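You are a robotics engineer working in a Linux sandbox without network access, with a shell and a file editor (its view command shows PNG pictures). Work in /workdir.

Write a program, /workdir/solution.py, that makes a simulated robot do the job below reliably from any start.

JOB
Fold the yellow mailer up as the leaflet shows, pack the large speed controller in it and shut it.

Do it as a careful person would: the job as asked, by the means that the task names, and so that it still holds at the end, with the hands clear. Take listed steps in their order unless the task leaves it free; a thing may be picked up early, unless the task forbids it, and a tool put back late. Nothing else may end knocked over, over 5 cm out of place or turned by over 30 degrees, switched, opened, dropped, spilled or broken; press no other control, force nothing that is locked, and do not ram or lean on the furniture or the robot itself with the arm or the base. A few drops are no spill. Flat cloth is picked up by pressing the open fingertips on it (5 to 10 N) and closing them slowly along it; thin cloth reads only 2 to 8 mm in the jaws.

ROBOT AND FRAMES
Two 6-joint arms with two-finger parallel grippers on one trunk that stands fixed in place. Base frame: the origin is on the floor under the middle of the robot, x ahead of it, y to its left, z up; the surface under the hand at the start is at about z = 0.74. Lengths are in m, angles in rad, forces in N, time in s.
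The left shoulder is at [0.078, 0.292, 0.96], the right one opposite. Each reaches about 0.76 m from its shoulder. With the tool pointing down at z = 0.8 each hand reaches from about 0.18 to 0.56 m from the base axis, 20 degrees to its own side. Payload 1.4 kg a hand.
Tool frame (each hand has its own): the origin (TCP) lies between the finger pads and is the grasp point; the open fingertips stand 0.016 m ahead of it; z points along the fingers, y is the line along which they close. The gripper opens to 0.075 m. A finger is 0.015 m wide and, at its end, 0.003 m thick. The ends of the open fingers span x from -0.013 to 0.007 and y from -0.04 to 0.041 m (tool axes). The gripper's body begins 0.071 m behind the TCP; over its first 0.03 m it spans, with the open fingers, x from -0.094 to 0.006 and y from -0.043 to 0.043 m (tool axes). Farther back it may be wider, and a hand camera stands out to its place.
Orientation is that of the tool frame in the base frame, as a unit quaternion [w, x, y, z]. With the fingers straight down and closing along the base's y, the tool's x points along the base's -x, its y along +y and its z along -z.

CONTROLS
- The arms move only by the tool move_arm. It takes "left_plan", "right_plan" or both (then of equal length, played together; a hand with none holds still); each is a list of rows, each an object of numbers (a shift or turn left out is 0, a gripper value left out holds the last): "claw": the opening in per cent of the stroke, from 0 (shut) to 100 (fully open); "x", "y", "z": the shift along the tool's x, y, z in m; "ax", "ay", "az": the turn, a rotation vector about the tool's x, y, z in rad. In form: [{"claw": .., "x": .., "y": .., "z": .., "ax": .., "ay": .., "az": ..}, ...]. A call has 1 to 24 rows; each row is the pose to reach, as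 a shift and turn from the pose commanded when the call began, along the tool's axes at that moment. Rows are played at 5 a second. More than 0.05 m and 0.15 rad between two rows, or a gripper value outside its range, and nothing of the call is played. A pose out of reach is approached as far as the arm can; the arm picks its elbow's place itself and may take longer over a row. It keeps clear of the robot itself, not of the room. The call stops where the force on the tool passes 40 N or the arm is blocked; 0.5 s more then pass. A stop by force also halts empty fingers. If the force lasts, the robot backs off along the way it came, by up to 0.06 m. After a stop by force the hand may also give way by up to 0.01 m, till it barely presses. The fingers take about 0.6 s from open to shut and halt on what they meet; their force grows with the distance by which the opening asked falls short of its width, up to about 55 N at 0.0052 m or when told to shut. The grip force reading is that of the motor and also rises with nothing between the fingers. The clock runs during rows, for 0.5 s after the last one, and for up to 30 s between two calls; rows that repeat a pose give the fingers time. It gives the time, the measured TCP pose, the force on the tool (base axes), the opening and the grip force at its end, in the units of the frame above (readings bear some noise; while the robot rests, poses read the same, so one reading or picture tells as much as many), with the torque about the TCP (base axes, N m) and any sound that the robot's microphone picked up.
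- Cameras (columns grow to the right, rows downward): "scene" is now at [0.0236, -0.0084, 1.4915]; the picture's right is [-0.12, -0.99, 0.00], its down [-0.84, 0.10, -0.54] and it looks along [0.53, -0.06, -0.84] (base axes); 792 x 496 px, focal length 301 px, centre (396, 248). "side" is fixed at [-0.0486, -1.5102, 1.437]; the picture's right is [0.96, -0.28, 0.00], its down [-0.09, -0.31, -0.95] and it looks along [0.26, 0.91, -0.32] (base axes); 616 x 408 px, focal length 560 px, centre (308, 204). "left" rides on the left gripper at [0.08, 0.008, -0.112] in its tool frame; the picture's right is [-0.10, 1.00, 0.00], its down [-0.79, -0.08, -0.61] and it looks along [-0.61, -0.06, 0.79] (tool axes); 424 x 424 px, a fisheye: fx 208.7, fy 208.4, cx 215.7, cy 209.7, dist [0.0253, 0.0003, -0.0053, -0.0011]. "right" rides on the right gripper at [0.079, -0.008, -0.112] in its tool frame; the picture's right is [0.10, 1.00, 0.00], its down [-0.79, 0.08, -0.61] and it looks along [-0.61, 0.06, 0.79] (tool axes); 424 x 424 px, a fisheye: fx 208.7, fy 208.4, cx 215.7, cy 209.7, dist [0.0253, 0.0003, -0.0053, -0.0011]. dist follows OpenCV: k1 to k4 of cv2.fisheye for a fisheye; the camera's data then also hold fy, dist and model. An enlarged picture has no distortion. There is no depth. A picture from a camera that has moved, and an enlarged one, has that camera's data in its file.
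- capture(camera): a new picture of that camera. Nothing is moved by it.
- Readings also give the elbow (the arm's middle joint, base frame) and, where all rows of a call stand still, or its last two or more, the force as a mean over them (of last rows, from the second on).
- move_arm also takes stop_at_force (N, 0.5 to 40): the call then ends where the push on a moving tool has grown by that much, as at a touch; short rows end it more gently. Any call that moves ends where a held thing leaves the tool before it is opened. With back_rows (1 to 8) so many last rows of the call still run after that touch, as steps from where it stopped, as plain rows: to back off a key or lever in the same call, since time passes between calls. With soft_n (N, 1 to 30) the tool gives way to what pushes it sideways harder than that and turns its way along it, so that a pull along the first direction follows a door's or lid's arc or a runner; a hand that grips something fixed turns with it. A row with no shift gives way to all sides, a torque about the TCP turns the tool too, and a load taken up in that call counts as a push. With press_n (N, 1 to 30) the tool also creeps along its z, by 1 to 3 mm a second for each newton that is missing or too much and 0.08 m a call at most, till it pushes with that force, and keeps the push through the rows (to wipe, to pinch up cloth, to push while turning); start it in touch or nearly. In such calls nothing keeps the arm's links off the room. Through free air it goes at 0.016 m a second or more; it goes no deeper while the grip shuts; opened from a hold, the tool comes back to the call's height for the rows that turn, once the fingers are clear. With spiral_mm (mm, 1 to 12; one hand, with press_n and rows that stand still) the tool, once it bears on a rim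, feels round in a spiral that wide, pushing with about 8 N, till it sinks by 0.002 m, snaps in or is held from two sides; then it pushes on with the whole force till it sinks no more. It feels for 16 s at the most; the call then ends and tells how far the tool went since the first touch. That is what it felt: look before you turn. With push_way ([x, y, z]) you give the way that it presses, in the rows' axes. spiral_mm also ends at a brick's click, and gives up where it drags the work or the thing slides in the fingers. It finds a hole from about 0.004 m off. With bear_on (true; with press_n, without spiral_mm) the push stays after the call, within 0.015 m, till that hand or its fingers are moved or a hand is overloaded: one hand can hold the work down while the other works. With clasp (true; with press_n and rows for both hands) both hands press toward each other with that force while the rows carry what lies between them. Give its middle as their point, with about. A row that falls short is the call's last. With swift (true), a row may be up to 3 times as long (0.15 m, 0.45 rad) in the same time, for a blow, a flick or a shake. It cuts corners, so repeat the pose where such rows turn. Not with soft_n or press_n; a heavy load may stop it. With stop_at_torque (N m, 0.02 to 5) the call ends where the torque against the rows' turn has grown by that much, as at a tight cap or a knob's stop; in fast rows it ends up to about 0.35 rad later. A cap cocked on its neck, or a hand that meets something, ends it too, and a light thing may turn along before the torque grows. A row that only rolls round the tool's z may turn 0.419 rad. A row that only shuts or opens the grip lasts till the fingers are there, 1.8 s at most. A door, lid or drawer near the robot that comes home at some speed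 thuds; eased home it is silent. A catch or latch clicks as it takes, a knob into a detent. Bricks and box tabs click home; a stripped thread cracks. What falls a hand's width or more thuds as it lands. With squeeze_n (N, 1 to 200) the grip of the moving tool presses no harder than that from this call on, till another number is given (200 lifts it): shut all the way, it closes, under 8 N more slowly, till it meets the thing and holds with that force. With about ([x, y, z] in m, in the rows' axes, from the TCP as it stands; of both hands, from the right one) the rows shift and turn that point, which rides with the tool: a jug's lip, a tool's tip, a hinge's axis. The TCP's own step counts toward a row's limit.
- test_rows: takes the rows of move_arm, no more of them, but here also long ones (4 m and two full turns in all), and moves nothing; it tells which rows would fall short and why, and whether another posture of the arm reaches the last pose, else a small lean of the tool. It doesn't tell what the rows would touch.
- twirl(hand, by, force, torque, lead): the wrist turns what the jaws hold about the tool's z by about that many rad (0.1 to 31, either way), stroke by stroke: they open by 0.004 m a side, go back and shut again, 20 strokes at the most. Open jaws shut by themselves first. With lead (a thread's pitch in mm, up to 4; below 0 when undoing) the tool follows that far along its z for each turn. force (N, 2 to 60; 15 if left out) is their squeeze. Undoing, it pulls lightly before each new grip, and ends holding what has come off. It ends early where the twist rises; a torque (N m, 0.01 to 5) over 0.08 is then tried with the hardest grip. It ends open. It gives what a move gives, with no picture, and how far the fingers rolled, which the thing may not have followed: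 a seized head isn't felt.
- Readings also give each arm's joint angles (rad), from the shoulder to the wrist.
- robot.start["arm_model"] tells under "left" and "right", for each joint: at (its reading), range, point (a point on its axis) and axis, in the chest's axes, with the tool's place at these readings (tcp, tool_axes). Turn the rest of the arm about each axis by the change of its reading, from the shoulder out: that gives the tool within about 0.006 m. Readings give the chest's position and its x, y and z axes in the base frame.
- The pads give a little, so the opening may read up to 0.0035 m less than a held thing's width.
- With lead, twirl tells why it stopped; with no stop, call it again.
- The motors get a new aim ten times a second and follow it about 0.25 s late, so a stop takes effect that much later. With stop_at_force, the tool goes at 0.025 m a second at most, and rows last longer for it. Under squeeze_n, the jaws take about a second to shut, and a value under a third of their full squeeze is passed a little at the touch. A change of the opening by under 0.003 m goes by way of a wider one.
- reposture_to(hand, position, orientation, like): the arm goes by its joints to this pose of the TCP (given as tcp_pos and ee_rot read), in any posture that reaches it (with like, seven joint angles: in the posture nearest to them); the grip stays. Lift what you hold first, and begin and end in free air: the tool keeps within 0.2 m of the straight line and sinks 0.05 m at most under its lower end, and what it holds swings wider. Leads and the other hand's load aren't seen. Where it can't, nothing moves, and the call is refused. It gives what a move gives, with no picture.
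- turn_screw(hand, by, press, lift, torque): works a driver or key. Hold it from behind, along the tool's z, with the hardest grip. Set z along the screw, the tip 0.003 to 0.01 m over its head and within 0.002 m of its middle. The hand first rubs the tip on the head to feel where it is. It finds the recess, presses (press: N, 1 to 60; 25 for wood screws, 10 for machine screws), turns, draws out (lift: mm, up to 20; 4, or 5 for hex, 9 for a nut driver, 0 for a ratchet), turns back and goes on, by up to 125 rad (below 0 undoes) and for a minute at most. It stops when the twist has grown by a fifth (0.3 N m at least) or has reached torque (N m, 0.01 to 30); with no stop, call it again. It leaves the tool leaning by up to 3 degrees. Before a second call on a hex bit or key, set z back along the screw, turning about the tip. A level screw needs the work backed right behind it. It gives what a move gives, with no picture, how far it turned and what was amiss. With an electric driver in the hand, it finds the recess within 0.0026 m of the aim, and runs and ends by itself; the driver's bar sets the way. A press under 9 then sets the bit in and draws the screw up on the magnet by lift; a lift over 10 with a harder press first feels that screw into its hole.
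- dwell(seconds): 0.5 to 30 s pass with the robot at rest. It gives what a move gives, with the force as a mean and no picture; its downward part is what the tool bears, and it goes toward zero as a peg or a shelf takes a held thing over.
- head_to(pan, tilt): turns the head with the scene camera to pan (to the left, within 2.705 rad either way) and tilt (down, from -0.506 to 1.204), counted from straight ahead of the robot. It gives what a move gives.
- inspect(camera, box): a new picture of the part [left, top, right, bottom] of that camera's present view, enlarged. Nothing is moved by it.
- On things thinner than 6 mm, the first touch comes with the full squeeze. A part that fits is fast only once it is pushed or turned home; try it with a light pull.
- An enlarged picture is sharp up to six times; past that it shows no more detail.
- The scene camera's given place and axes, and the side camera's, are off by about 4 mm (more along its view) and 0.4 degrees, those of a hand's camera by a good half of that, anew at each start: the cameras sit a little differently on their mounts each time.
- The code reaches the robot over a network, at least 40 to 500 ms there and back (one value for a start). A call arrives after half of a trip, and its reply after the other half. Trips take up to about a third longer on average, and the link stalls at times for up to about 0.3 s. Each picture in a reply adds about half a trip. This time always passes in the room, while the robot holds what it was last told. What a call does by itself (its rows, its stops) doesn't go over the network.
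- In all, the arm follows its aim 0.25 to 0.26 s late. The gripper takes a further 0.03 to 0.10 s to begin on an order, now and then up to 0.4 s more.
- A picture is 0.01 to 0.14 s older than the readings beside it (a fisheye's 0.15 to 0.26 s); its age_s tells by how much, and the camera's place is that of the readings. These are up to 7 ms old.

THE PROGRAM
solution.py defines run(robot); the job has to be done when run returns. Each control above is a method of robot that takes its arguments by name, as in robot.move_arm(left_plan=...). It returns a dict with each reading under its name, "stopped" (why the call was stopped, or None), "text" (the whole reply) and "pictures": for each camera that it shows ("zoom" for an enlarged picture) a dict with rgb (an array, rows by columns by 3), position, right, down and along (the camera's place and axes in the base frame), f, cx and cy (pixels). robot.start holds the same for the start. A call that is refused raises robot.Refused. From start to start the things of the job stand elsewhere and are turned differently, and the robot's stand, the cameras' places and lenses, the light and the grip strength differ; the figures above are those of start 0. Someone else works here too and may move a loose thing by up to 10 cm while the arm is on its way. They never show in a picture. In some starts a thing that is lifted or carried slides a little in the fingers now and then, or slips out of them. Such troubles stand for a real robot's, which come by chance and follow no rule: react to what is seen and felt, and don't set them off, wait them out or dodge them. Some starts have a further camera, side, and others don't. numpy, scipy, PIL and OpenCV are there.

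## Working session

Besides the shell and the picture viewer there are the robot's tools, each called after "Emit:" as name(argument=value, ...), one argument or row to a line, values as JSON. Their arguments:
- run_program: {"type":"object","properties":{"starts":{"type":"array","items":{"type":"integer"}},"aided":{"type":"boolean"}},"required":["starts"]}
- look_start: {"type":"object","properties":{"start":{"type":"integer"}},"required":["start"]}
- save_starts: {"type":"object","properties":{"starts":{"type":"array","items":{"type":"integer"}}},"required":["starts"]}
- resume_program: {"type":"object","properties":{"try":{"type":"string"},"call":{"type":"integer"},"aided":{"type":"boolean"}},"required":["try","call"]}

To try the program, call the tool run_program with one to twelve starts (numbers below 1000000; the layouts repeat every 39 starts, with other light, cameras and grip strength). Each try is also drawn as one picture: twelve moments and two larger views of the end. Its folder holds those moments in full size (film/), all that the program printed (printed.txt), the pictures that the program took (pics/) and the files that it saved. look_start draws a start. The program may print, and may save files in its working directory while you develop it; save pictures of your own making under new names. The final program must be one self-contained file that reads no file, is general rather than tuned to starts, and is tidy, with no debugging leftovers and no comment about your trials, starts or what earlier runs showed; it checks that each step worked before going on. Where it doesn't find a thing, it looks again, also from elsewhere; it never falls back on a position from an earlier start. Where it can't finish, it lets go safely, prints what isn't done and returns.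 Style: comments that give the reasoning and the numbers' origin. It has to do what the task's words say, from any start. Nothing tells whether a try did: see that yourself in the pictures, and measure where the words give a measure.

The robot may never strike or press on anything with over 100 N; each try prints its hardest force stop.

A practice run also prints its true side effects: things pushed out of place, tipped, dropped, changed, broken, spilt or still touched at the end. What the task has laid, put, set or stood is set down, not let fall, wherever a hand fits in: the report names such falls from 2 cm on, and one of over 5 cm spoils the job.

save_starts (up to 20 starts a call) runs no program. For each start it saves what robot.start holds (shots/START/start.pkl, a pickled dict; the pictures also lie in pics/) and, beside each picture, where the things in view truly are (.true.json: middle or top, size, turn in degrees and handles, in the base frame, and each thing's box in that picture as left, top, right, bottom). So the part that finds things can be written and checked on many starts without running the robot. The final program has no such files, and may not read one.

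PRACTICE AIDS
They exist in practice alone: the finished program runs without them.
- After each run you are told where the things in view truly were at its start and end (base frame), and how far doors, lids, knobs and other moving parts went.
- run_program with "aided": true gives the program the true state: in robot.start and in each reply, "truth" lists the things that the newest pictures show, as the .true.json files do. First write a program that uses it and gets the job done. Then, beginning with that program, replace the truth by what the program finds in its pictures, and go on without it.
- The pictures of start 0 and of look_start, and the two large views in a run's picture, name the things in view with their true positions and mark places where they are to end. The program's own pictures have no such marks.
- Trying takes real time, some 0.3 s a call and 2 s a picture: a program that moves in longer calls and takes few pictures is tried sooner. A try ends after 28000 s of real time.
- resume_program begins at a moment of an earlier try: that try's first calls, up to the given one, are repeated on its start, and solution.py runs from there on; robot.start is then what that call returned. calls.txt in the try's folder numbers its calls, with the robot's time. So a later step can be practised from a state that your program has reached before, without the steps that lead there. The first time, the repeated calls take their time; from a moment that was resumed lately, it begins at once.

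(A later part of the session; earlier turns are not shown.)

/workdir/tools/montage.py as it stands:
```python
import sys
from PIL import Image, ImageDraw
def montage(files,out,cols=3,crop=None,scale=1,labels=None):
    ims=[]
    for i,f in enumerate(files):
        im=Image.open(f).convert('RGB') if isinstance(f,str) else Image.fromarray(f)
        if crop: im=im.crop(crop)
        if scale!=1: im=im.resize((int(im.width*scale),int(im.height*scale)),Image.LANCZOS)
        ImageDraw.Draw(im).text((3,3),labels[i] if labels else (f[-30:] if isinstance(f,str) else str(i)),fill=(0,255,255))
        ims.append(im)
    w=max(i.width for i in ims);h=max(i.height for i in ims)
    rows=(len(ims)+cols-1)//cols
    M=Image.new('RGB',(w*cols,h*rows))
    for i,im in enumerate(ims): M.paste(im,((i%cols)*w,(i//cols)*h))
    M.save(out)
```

View /workdir/view/a.png

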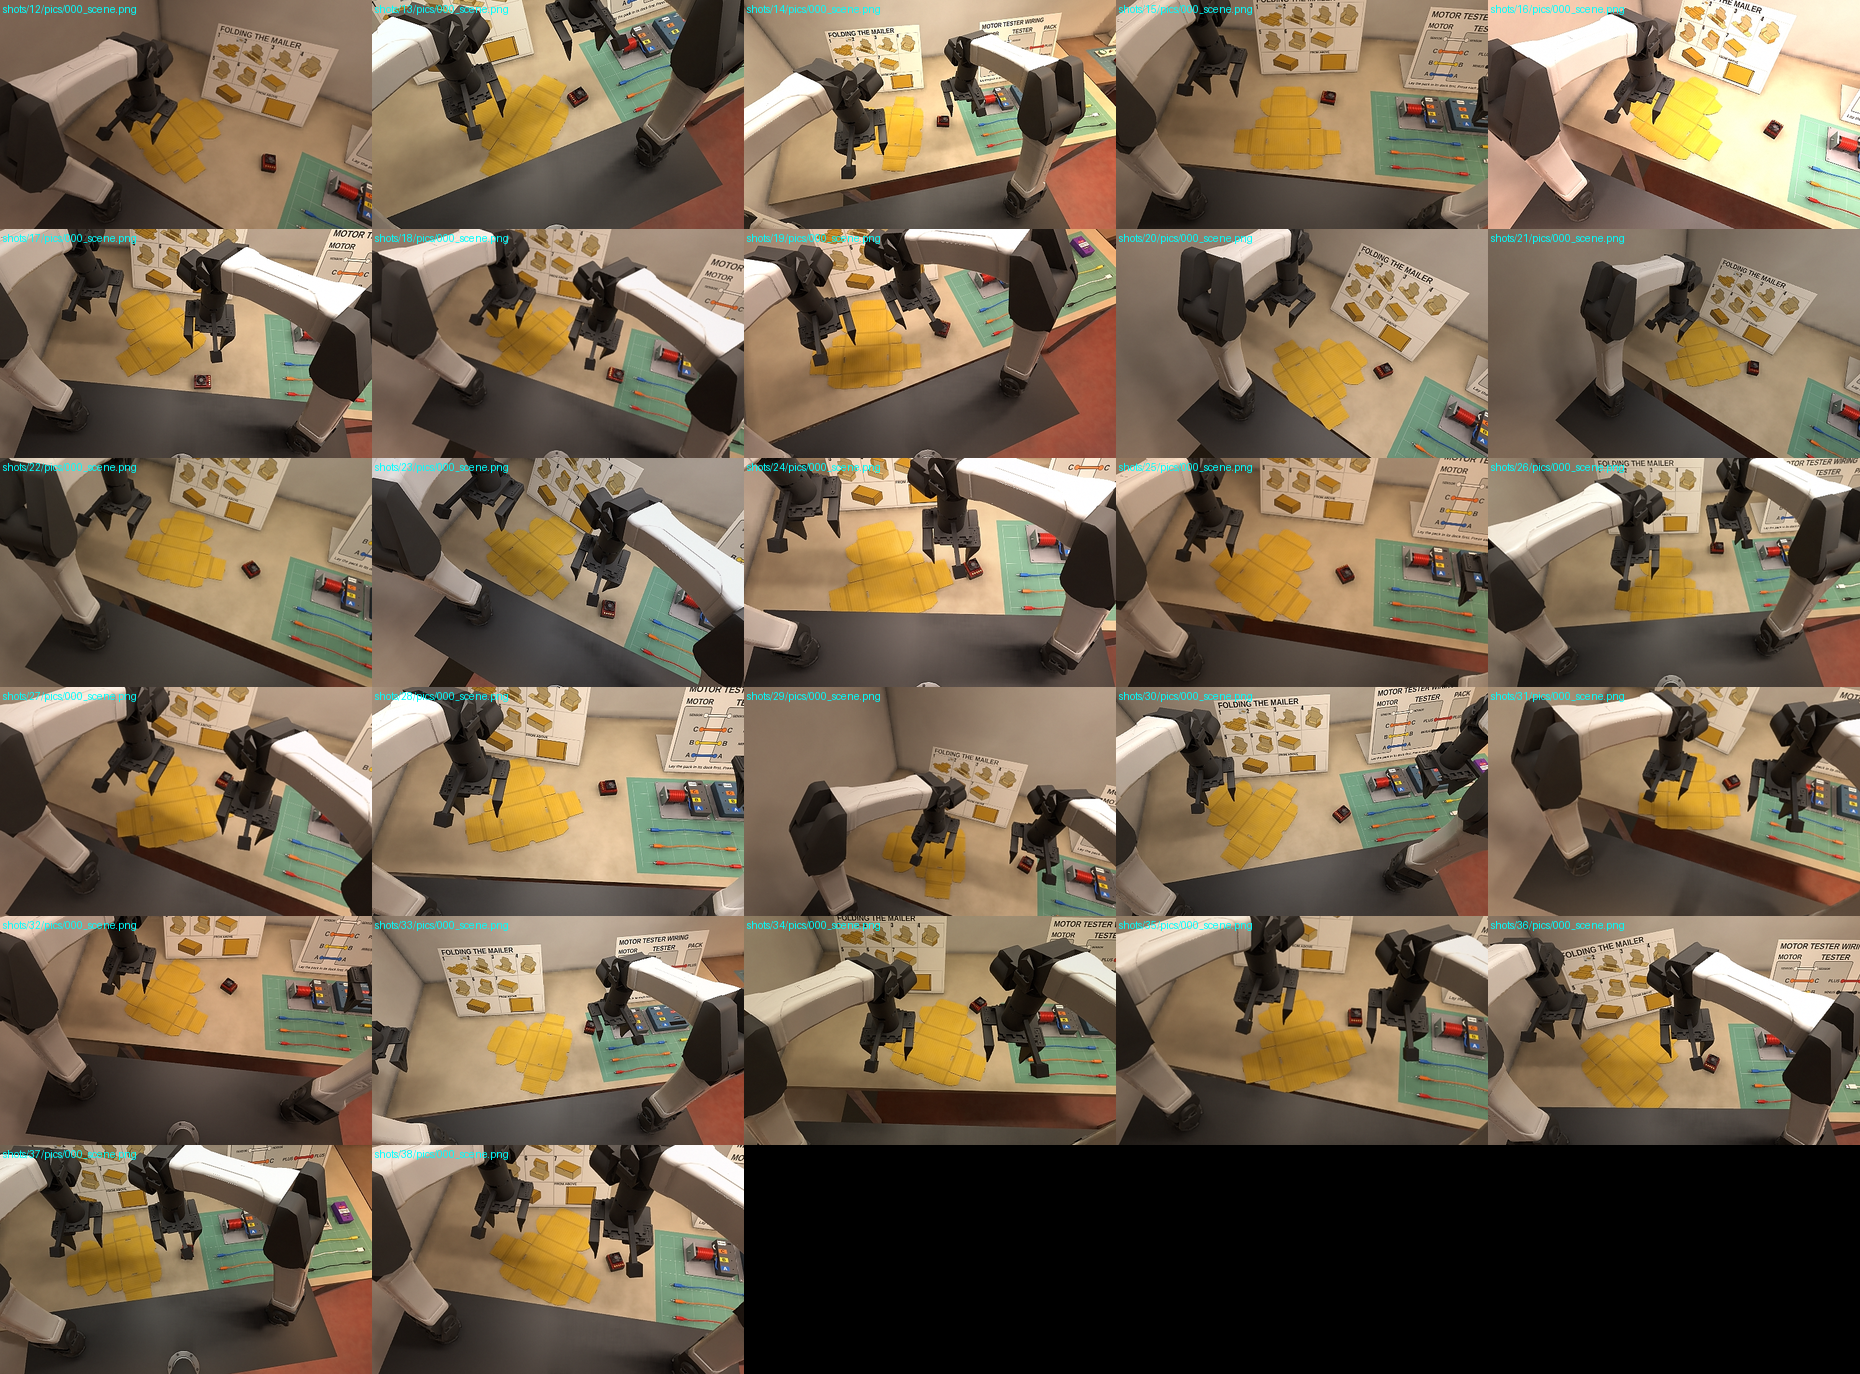

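Emit:
run_program(
  starts=[0],
  aided=true,
)

```text
start 0: the program ran to its end; ended at 4 s after 6 calls; force stops 0; side effects: none; picture: runs/003_start0/film.png
truly, at the start (base frame, m): yellow mailer middle [0.349, 0.117, 0.741], turned -29.0 degrees; large speed controller middle [0.391, -0.152, 0.758], turned 13.0 degrees; yellow mailer inside top [0.351, 0.121, 0.743], turned -29.0 degrees; orange lead middle [0.27, -0.465, 0.743]; orange plug middle [0.267, -0.348, 0.746], turned 0.0 degrees; blue lead middle [0.325, -0.465, 0.743]; blue plug middle [0.322, -0.348, 0.746], turned 0.0 degrees; red lead middle [0.215, -0.465, 0.743]; red plug middle [0.212, -0.351, 0.746], turned 0.0 degrees; yellow mailer left outer wall middle [0.253, 0.171, 0.741], turned to -0.0 degrees (shut 90.0, open 0.0); yellow mailer left back ear middle [0.298, 0.234, 0.741], turned to 0.0 degrees (shut 90.0, open 0.0); yellow mailer left wall top middle [0.227, 0.186, 0.741], turned to -0.0 degrees (shut 90.0, open 0.0); yellow mailer left inner wall middle [0.202, 0.2, 0.741], turned to -0.0 degrees (shut 90.0, open 0.0); yellow mailer left front ear middle [0.223, 0.101, 0.741], turned to -0.0 degrees (shut 90.0, open 0.0); yellow mailer back wall middle [0.388, 0.185, 0.741], turned to -0.0 degrees (shut 90.0, open 0.0); orange plug middle [0.267, -0.581, 0.746], turned -180.0 degrees
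truly, at the end (base frame, m): yellow mailer middle [0.349, 0.117, 0.741], turned -29.0 degrees; large speed controller middle [0.391, -0.152, 0.758], turned 13.0 degrees; yellow mailer inside top [0.351, 0.121, 0.743], turned -29.0 degrees; orange lead middle [0.27, -0.465, 0.743]; orange plug middle [0.267, -0.348, 0.746], turned 0.0 degrees; blue lead middle [0.325, -0.465, 0.743]; blue plug middle [0.322, -0.348, 0.746], turned 0.0 degrees; red lead middle [0.215, -0.465, 0.743]; red plug middle [0.212, -0.351, 0.746], turned 0.0 degrees; yellow mailer left outer wall middle [0.253, 0.171, 0.741], turned to -0.0 degrees (shut 90.0, open 0.0); yellow mailer left back ear middle [0.298, 0.234, 0.741], turned to 0.0 degrees (shut 90.0, open 0.0); yellow mailer left wall top middle [0.227, 0.186, 0.741], turned to -0.0 degrees (shut 90.0, open 0.0); yellow mailer left inner wall middle [0.202, 0.2, 0.741], turned to -0.0 degrees (shut 90.0, open 0.0); yellow mailer left front ear middle [0.223, 0.101, 0.741], turned to -0.0 degrees (shut 90.0, open 0.0); yellow mailer back wall middle [0.388, 0.185, 0.741], turned to -0.0 degrees (shut 90.0, open 0.0); orange plug middle [0.267, -0.581, 0.746], turned -180.0 degrees
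truly, parts that move: yellow mailer left outer wall turns from 90 (shut) to 0 (open) degrees: -0 at the start, -0 to -0 on the way, -0 at the end; yellow mailer left back ear turns from 90 (shut) to 0 (open) degrees: 0 at the start, 0 to 0 on the way, 0 at the end; yellow mailer left wall top turns from 90 (shut) to 0 (open) degrees: -0 at the start, -0 to -0 on the way, -0 at the end; yellow mailer left inner wall turns from 90 (shut) to 0 (open) degrees: -0 at the start, -0 to -0 on the way, -0 at the end; yellow mailer left front ear turns from 90 (shut) to 0 (open) degrees: -0 at the start, -0 to -0 on the way, -0 at the end; yellow mailer back wall turns from 90 (shut) to 0 (open) degrees: -0 at the start, -0 to -0 on the way, -0 at the end
745]], "top_z": 0.746}, {"name": "orange plug", "centre": [0.267, -0.348, 0.746], "size": [0.011, 0.011, 0.047], "yaw": 0.0, "tilt": 90, "foot_top_z": [0.74, 0.751]}, {"name": "blue lead", "centre": [0.325, -0.465, 0.743], "corners": [[0.322, -0.37, 0.745], [0.322, -0.56, 0.745], [0.322, -0.56, 0.745], [0.322, -0.37, 0.745]], "top_z": 0.746}, {"name": "blue plug", "centre": [0.322, -0.348, 0.746], "size": [0.011, 0.011, 0.047], "yaw": 0.0, "tilt": 90, "foot_top_z": [0.74, 0.751]}, {"name": "red lead", "centre": [0.215, -0.465, 0.743], "corners": [[0.212, -0.37, 0.745], [0.212, -0.56, 0.745], [0.212, -0.56, 0.745], [0.212, -0.37, 0.745]], "top_z": 0.746}, {"name": "red plug", "centre": [0.212, -0.351, 0.746], "size": [0.011, 0.011, 0.042], "yaw": 0.0, "tilt": 90, "foot_top_z": [0.74, 0.751]}, {"name": "yellow mailer left outer wall", "centre": [0.253, 0.171, 0.741], "moves": "turns", "axis": [0.49, 0.87, 0.0], "pivot": [0.277, 0.158, 0.741], "now": -0.0, "shut_open": [90.0, 0.0]}, {"name": "yellow mailer left back ear", "centre":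 [0.298, 0.234, 0.741], "handles": [[0.281, 0.239, 0.741]], "moves": "turns", "axis": [0.49, 0.87, 0.0], "pivot": [0.318, 0.225, 0.741], "now": 0.0, "shut_open": [90.0, 0.0]}, {"name": "yellow mailer left wall top", "centre": [0.227, 0.186, 0.741], "moves": "turns", "axis": [0.49, 0.87, 0.0], "pivot": [0.231, 0.184, 0.741], "now": -0.0, "shut_open": [90.0, 0.0]}, {"name": "yellow mailer left inner wall", "centre": [0.202, 0.2, 0.741], "handles": [[0.186, 0.209, 0.741]], "moves": "turns", "axis": [0.49, 0.87, 0.0], "pivot": [0.225, 0.188, 0.741], "now": -0.0, "shut_open": [90.0, 0.0]}, {"name": "yellow mailer left front ear", "centre": [0.223, 0.101, 0.741], "handles": [[0.21, 0.113, 0.741]], "moves": "turns", "axis": [0.49, 0.87, 0.0], "pivot": [0.241, 0.088, 0.741], "now": -0.0, "shut_open": [90.0, 0.0]}, {"name": "yellow mailer back wall", "centre": [0.388, 0.185, 0.741], "moves": "turns", "axis": [0.87, -0.49, 0.0], "pivot": [0.375, 0.162, 0.741], "now": -0.0, "shut_open": [90.0, 0.0]}, {"name": "orange plug", "centre": [0.267, -0.581, 0.746], "size": [0.011, 0.011, 0.047], "yaw": -180.0, "tilt": 90, "foot_top_z": [0.74, 0.751]}]
3.54 times; it has an f, cx and cy of its own
{'position': array([ 0.0236, -0.0084,  1.4915]), 'right': array([-0.1191, -0.9929,  0.    ]), 'down': array([-0.8371,  0.1004, -0.5378]), 'along': array([ 0.534 , -0.064 , -0.8431]), 'f': 1066.9, 'cx': 665.3, 'cy': 46.1, 'age_s': 0.053, 'rgb': (496, 792, 3)}
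```

```bash
cd /workdir; ls -R runs | head -50; cat runs/003_start0/calls.txt; python3 -c "
import sys,glob; sys.path.insert(0,'tools')
from montage import *
montage(sorted(glob.glob('runs/003_start0/pics/*zoom*.png')),'view/a.png',2)"
```

```text
runs:
003_start0

runs/003_start0:
calls.txt
film
film.png
pics
printed.txt
solution.py

runs/003_start0/film:
00_0s.png
01_0s.png
02_0s.png
03_0s.png
04_0s.png
05_0s.png
06_4s.png
07_4s.png
08_4s.png
09_4s.png
10_4s.png
11_4s.png

runs/003_start0/pics:
000_left.json
000_left.png
000_right.json
000_right.png
000_scene.json
000_scene.png
000_side.json
000_side.png
001_zoom.json
001_zoom.png
002_zoom.json
002_zoom.png
003_zoom.json
003_zoom.png
004_zoom.json
004_zoom.png
005_zoom.json
005_zoom.png
006_zoom.json
006_zoom.png
1 0.2 s inspect
2 0.8 s inspect
3 1.4 s inspect
4 2.0 s inspect
5 2.6 s inspect
6 3.3 s inspect
```

View /workdir/view/a.png

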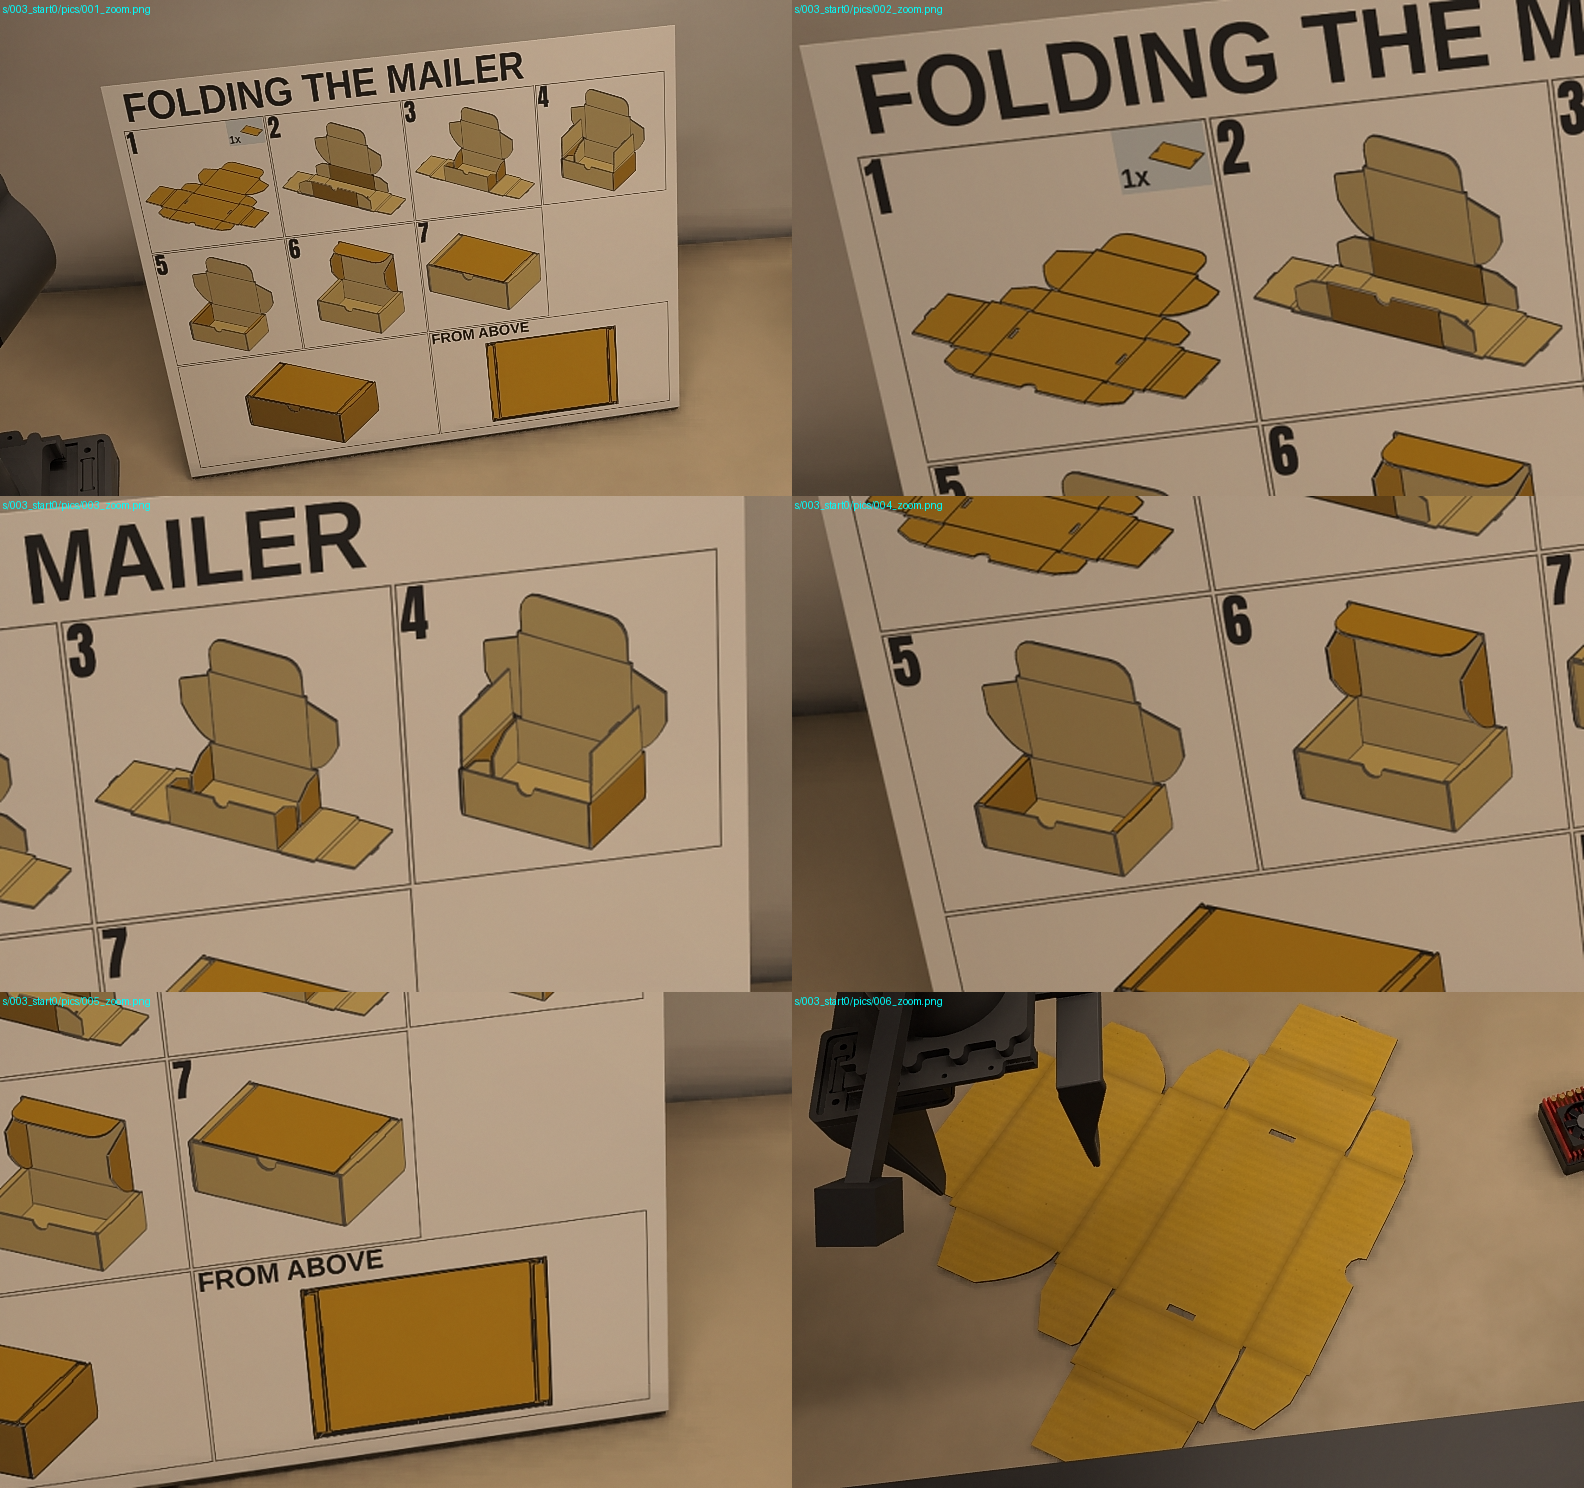

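```bash
cd /workdir; cat > tools/geom.py <<'E'
import json,glob,numpy as np,collections
D=collections.defaultdict(lambda: collections.defaultdict(list))
for i in range(39):
    T={}
    for f in glob.glob(f'shots/{i}/pics/*.true.json'):
        for t in json.load(open(f))['things']: T[t['name']]=t
    m=T['yellow mailer'];c=np.array(m['centre']);a=np.radians(m['yaw'])
    R=np.array([[np.cos(a),-np.sin(a),0],[np.sin(a),np.cos(a),0],[0,0,1]])
    for n,t in T.items():
        if 'mailer' not in n: continue
        for k in ('centre','pivot','top'):
            if k in t: D[n][k].append(R.T@(np.array(t[k])-c)*1000)
        if 'handles' in t: D[n]['handle'].append(R.T@(np.array(t['handles'][0])-c)*1000)
        if 'axis' in t: D[n]['axis'].append(R.T@np.array(t['axis'])); D[n]['now'].append([t['now']]); D[n]['so'].append(t['shut_open'])
for n in sorted(D):
    print(n,len(D[n]['centre']),{k:np.round(np.mean(v,0),1).tolist() for k,v in D[n].items() if len(v)}, np.ptp(D[n]['now']) if D[n]['now'] else '')
E
python3 tools/geom.py
cat > tools/rect.py <<'E'
import json,numpy as np,cv2
def rectify(png,c,yaw,z=0.743,s=3,ext=(-230,230,-130,290)):
    cam=json.load(open(png[:-4]+'.json'));im=cv2.imread(png)
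    xs=np.arange(ext[0],ext[1],1/s);ys=np.arange(ext[3],ext[2],-1/s)
    X,Y=np.meshgrid(xs,ys);a=np.radians(yaw)
    P=np.stack([c[0]+(X*np.cos(a)-Y*np.sin(a))/1000,c[1]+(X*np.sin(a)+Y*np.cos(a))/1000,X*0+z],-1)-cam['position']
    d=P@cam['along'];u=cam['cx']+cam['f']*(P@cam['right'])/d;v=cam['cy']+cam['f']*(P@cam['down'])/d
    out=cv2.remap(im,u.astype('f4'),v.astype('f4'),cv2.INTER_CUBIC)
    for x in range(-200,201,50):
        cv2.line(out,(int((x-ext[0])*s),0),(int((x-ext[0])*s),15),(255,0,0),1);cv2.putText(out,str(x),(int((x-ext[0])*s),28),0,.4,(255,0,0))
    for y in range(-100,300,50):
        cv2.line(out,(0,int((ext[3]-y)*s)),(15,int((ext[3]-y)*s)),(255,0,0),1);cv2.putText(out,str(y),(18,int((ext[3]-y)*s)),0,.4,(255,0,0))
    return out
E
cat > solution.py <<'E'
import numpy as np, json
def run(robot):
    s=robot.start
    cam=s['pictures']['scene']
    m=[t for t in s['truth'] if t['name']=='yellow mailer'][0]
    a=np.radians(m['yaw']);c=np.array(m['centre'])
    R=np.array([[np.cos(a),-np.sin(a),0],[np.sin(a),np.cos(a),0],[0,0,1]])
    def box(pts):
        P=np.array([c+R@np.array([x,y,0])/1000 for x,y in pts])-cam['position']
        d=P@cam['along'];u=cam['cx']+cam['f']*(P@cam['right'])/d;v=cam['cy']+cam['f']*(P@cam['down'])/d
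        return [int(u.min()),int(v.min()),int(u.max())+1,int(v.max())+1]
    robot.inspect(camera='scene',box=box([(-200,-115),(200,-115),(-100,265),(100,265)]))
    robot.inspect(camera='scene',box=box([(-200,-115),(0,-115),(-200,65),(0,65)]))
    robot.inspect(camera='scene',box=box([(-150,50),(0,50),(-150,260),(0,260)]))
    cs=s['pictures']['side']
    for h in ('left','right'):
      for cn in ('side','scene'):
        cs=s['pictures'][cn]
        P=np.array(s[h+'_tcp_pos'])+[0,0,0.07]-cs['position']
        d=P@cs['along'];u=cs['cx']+cs['f']*(P@cs['right'])/d;v=cs['cy']+cs['f']*(P@cs['down'])/d
        r=0.14*cs['f']/d
        try: robot.inspect(camera=cn,box=[max(0,int(u-r)),max(0,int(v-r)),int(u+r),int(v+r)])
        except robot.Refused as e: print(e)
E
```

```text
yellow mailer 39 {'centre': [0.0, 0.0, 0.0]} 
yellow mailer back wall 26 {'centre': [-0.0, 78.2, 0.0], 'pivot': [0.0, 51.4, 0.0], 'axis': [1.0, -0.0, 0.0], 'now': [0.0], 'so': [90.0, 0.0]} 0.0
yellow mailer front wall 29 {'centre': [-0.0, -77.6, 0.0], 'pivot': [-0.0, -51.5, 0.0], 'axis': [-1.0, -0.0, 0.0], 'now': [0.0], 'so': [90.0, 0.0]} 0.0
yellow mailer inside 0 {'top': [-0.0, 4.0, 2.0]} 
yellow mailer left back ear 28 {'centre': [-102.2, 76.5, 0.0], 'pivot': [-79.9, 78.8, 0.0], 'handle': [-119.5, 72.6, 0.0], 'axis': [-0.0, 1.0, 0.0], 'now': [0.0], 'so': [90.0, 0.0]} 0.0
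yellow mailer left front ear 33 {'centre': [-102.3, -76.7, 0.0], 'pivot': [-80.0, -78.6, 0.0], 'handle': [-119.4, -72.7, 0.0], 'axis': [0.0, 1.0, 0.0], 'now': [0.0], 'so': [90.0, 0.0]} 0.0
yellow mailer left inner wall 31 {'centre': [-168.9, -0.1, 0.0], 'pivot': [-143.1, -0.0, 0.0], 'handle': [-187.3, -0.1, 0.0], 'axis': [-0.0, 1.0, 0.0], 'now': [0.0], 'so': [90.0, 0.0]} 0.0
yellow mailer left lid wing 17 {'centre': [-91.1, 155.1, 0.0], 'pivot': [-72.1, 152.5, 0.0], 'handle': [-108.2, 165.8, 0.0], 'axis': [-0.0, 1.0, 0.0], 'now': [0.0], 'so': [90.0, 0.0]} 0.0
yellow mailer left outer wall 36 {'centre': [-110.0, -0.1, 0.0], 'pivot': [-83.3, -0.0, 0.0], 'axis': [-0.0, 1.0, 0.0], 'now': [0.0], 'so': [90.0, 0.0]} 0.0
yellow mailer left wall top 34 {'centre': [-139.9, -0.1, 0.0], 'pivot': [-136.2, -0.1, 0.0], 'axis': [-0.0, 1.0, 0.0], 'now': [0.0], 'so': [90.0, 0.0]} 0.0
yellow mailer lid 12 {'centre': [-0.4, 154.4, 0.0], 'pivot': [-0.2, 104.4, 0.0], 'axis': [1.0, 0.0, 0.0], 'now': [0.0], 'so': [90.0, 0.0]} 0.0
yellow mailer right back ear 16 {'centre': [102.1, 76.6, 0.0], 'pivot': [79.9, 78.8, 0.0], 'handle': [119.4, 72.7, 0.0], 'axis': [0.0, -1.0, 0.0], 'now': [0.0], 'so': [90.0, 0.0]} 0.0
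yellow mailer right front ear 19 {'centre': [102.1, -76.6, 0.0], 'pivot': [79.8, -78.9, 0.0], 'handle': [119.3, -72.8, 0.0], 'axis': [0.0, -1.0, 0.0], 'now': [0.0], 'so': [90.0, 0.0]} 0.0
yellow mailer right inner wall 15 {'centre': [168.8, 0.1, 0.0], 'pivot': [143.2, -0.1, 0.0], 'handle': [187.2, -0.0, 0.0], 'axis': [-0.0, -1.0, 0.0], 'now': [0.0], 'so': [90.0, 0.0]} 0.0
yellow mailer right lid wing 9 {'centre': [91.3, 154.8, 0.0], 'pivot': [72.1, 152.6, 0.0], 'handle': [108.2, 165.7, 0.0], 'axis': [-0.0, -1.0, 0.0], 'now': [0.0], 'so': [90.0, 0.0]} 0.0
yellow mailer right outer wall 23 {'centre': [110.0, 0.0, 0.0], 'pivot': [83.4, 0.0, 0.0], 'axis': [0.0, -1.0, 0.0], 'now': [0.0], 'so': [90.0, 0.0]} 0.0
yellow mailer right wall top 18 {'centre': [139.9, -0.0, 0.0], 'pivot': [136.3, 0.1, 0.0], 'axis': [0.0, -1.0, 0.0], 'now': [0.0], 'so': [90.0, 0.0]} 0.0
yellow mailer tuck flap 4 {'centre': [0.2, 227.0, 0.0], 'pivot': [0.2, 203.9, 0.0], 'handle': [0.0, 242.0, 0.0], 'axis': [1.0, 0.0, 0.0], 'now': [0.0], 'so': [90.0, 0.0]} 0.0
```

Emit:
run_program(
  starts=[15],
  aided=true,
)

```text
start 15: the program ran to its end; ended at 2 s after 7 calls; force stops 0; side effects: none; picture: runs/004_start15/film.png
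truly, at the start (base frame, m): yellow mailer middle [0.321, 0.086, 0.741], turned -85.0 degrees; large speed controller middle [0.522, -0.055, 0.758], turned 83.0 degrees; yellow mailer inside top [0.325, 0.086, 0.743], turned -85.0 degrees; blue plug middle [0.372, -0.531, 0.746], turned -180.0 degrees; orange plug middle [0.317, -0.531, 0.746], turned -180.0 degrees; blue lead middle [0.375, -0.415, 0.743]; orange lead middle [0.32, -0.415, 0.743]; red plug middle [0.262, -0.529, 0.746], turned -180.0 degrees; red lead middle [0.265, -0.415, 0.743]; yellow mailer left inner wall middle [0.306, 0.254, 0.741], turned to -0.0 degrees (shut 90.0, open 0.0); yellow mailer left wall top middle [0.308, 0.225, 0.741], turned to -0.0 degrees (shut 90.0, open 0.0); yellow mailer left outer wall middle [0.311, 0.195, 0.741], turned to -0.0 degrees (shut 90.0, open 0.0); yellow mailer left back ear middle [0.388, 0.195, 0.741], turned to 0.0 degrees (shut 90.0, open 0.0); blue plug middle [0.372, -0.298, 0.746], turned 0.0 degrees; orange plug middle [0.317, -0.298, 0.746], turned 0.0 degrees; yellow mailer left front ear middle [0.235, 0.181, 0.741], turned to -0.0 degrees (shut 90.0, open 0.0)
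truly, at the end (base frame, m): yellow mailer middle [0.321, 0.086, 0.741], turned -85.0 degrees; large speed controller middle [0.522, -0.055, 0.758], turned 83.0 degrees; yellow mailer inside top [0.325, 0.086, 0.743], turned -85.0 degrees; blue plug middle [0.372, -0.531, 0.746], turned -180.0 degrees; orange plug middle [0.317, -0.531, 0.746], turned -180.0 degrees; blue lead middle [0.375, -0.415, 0.743]; orange lead middle [0.32, -0.415, 0.743]; red plug middle [0.262, -0.529, 0.746], turned -180.0 degrees; red lead middle [0.265, -0.415, 0.743]; yellow mailer left inner wall middle [0.306, 0.254, 0.741], turned to -0.0 degrees (shut 90.0, open 0.0); yellow mailer left wall top middle [0.308, 0.225, 0.741], turned to -0.0 degrees (shut 90.0, open 0.0); yellow mailer left outer wall middle [0.311, 0.195, 0.741], turned to -0.0 degrees (shut 90.0, open 0.0); yellow mailer left back ear middle [0.388, 0.195, 0.741], turned to 0.0 degrees (shut 90.0, open 0.0); blue plug middle [0.372, -0.298, 0.746], turned 0.0 degrees; orange plug middle [0.317, -0.298, 0.746], turned 0.0 degrees; yellow mailer left front ear middle [0.235, 0.181, 0.741], turned to -0.0 degrees (shut 90.0, open 0.0)
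truly, parts that move: yellow mailer left inner wall turns from 90 (shut) to 0 (open) degrees: -0 at the start, -0 to -0 on the way, -0 at the end; yellow mailer left wall top turns from 90 (shut) to 0 (open) degrees: -0 at the start, -0 to -0 on the way, -0 at the end; yellow mailer left outer wall turns from 90 (shut) to 0 (open) degrees: -0 at the start, -0 to -0 on the way, -0 at the end; yellow mailer left back ear turns from 90 (shut) to 0 (open) degrees: 0 at the start, 0 to 0 on the way, 0 at the end; yellow mailer left front ear turns from 90 (shut) to 0 (open) degrees: -0 at the start, -0 to -0 on the way, -0 at the end
824 is not a number from 0 to 792
```

```bash
cd /workdir; python3 -c "
import sys,glob,cv2; sys.path.insert(0,'tools')
from montage import *
from rect import *
montage(sorted(glob.glob('runs/004_start15/pics/*zoom*.png'))[3:]+['runs/004_start15/pics/000_side.png'],'view/a.png',2)
cv2.imwrite('view/b.png',rectify('runs/004_start15/pics/001_zoom.png',[.321,.086],-85))
cv2.imwrite('view/c.png',rectify('runs/004_start15/pics/002_zoom.png',[.321,.086],-85,s=6,ext=(-210,20,-120,80)))
"
```

```text
(no output)
```

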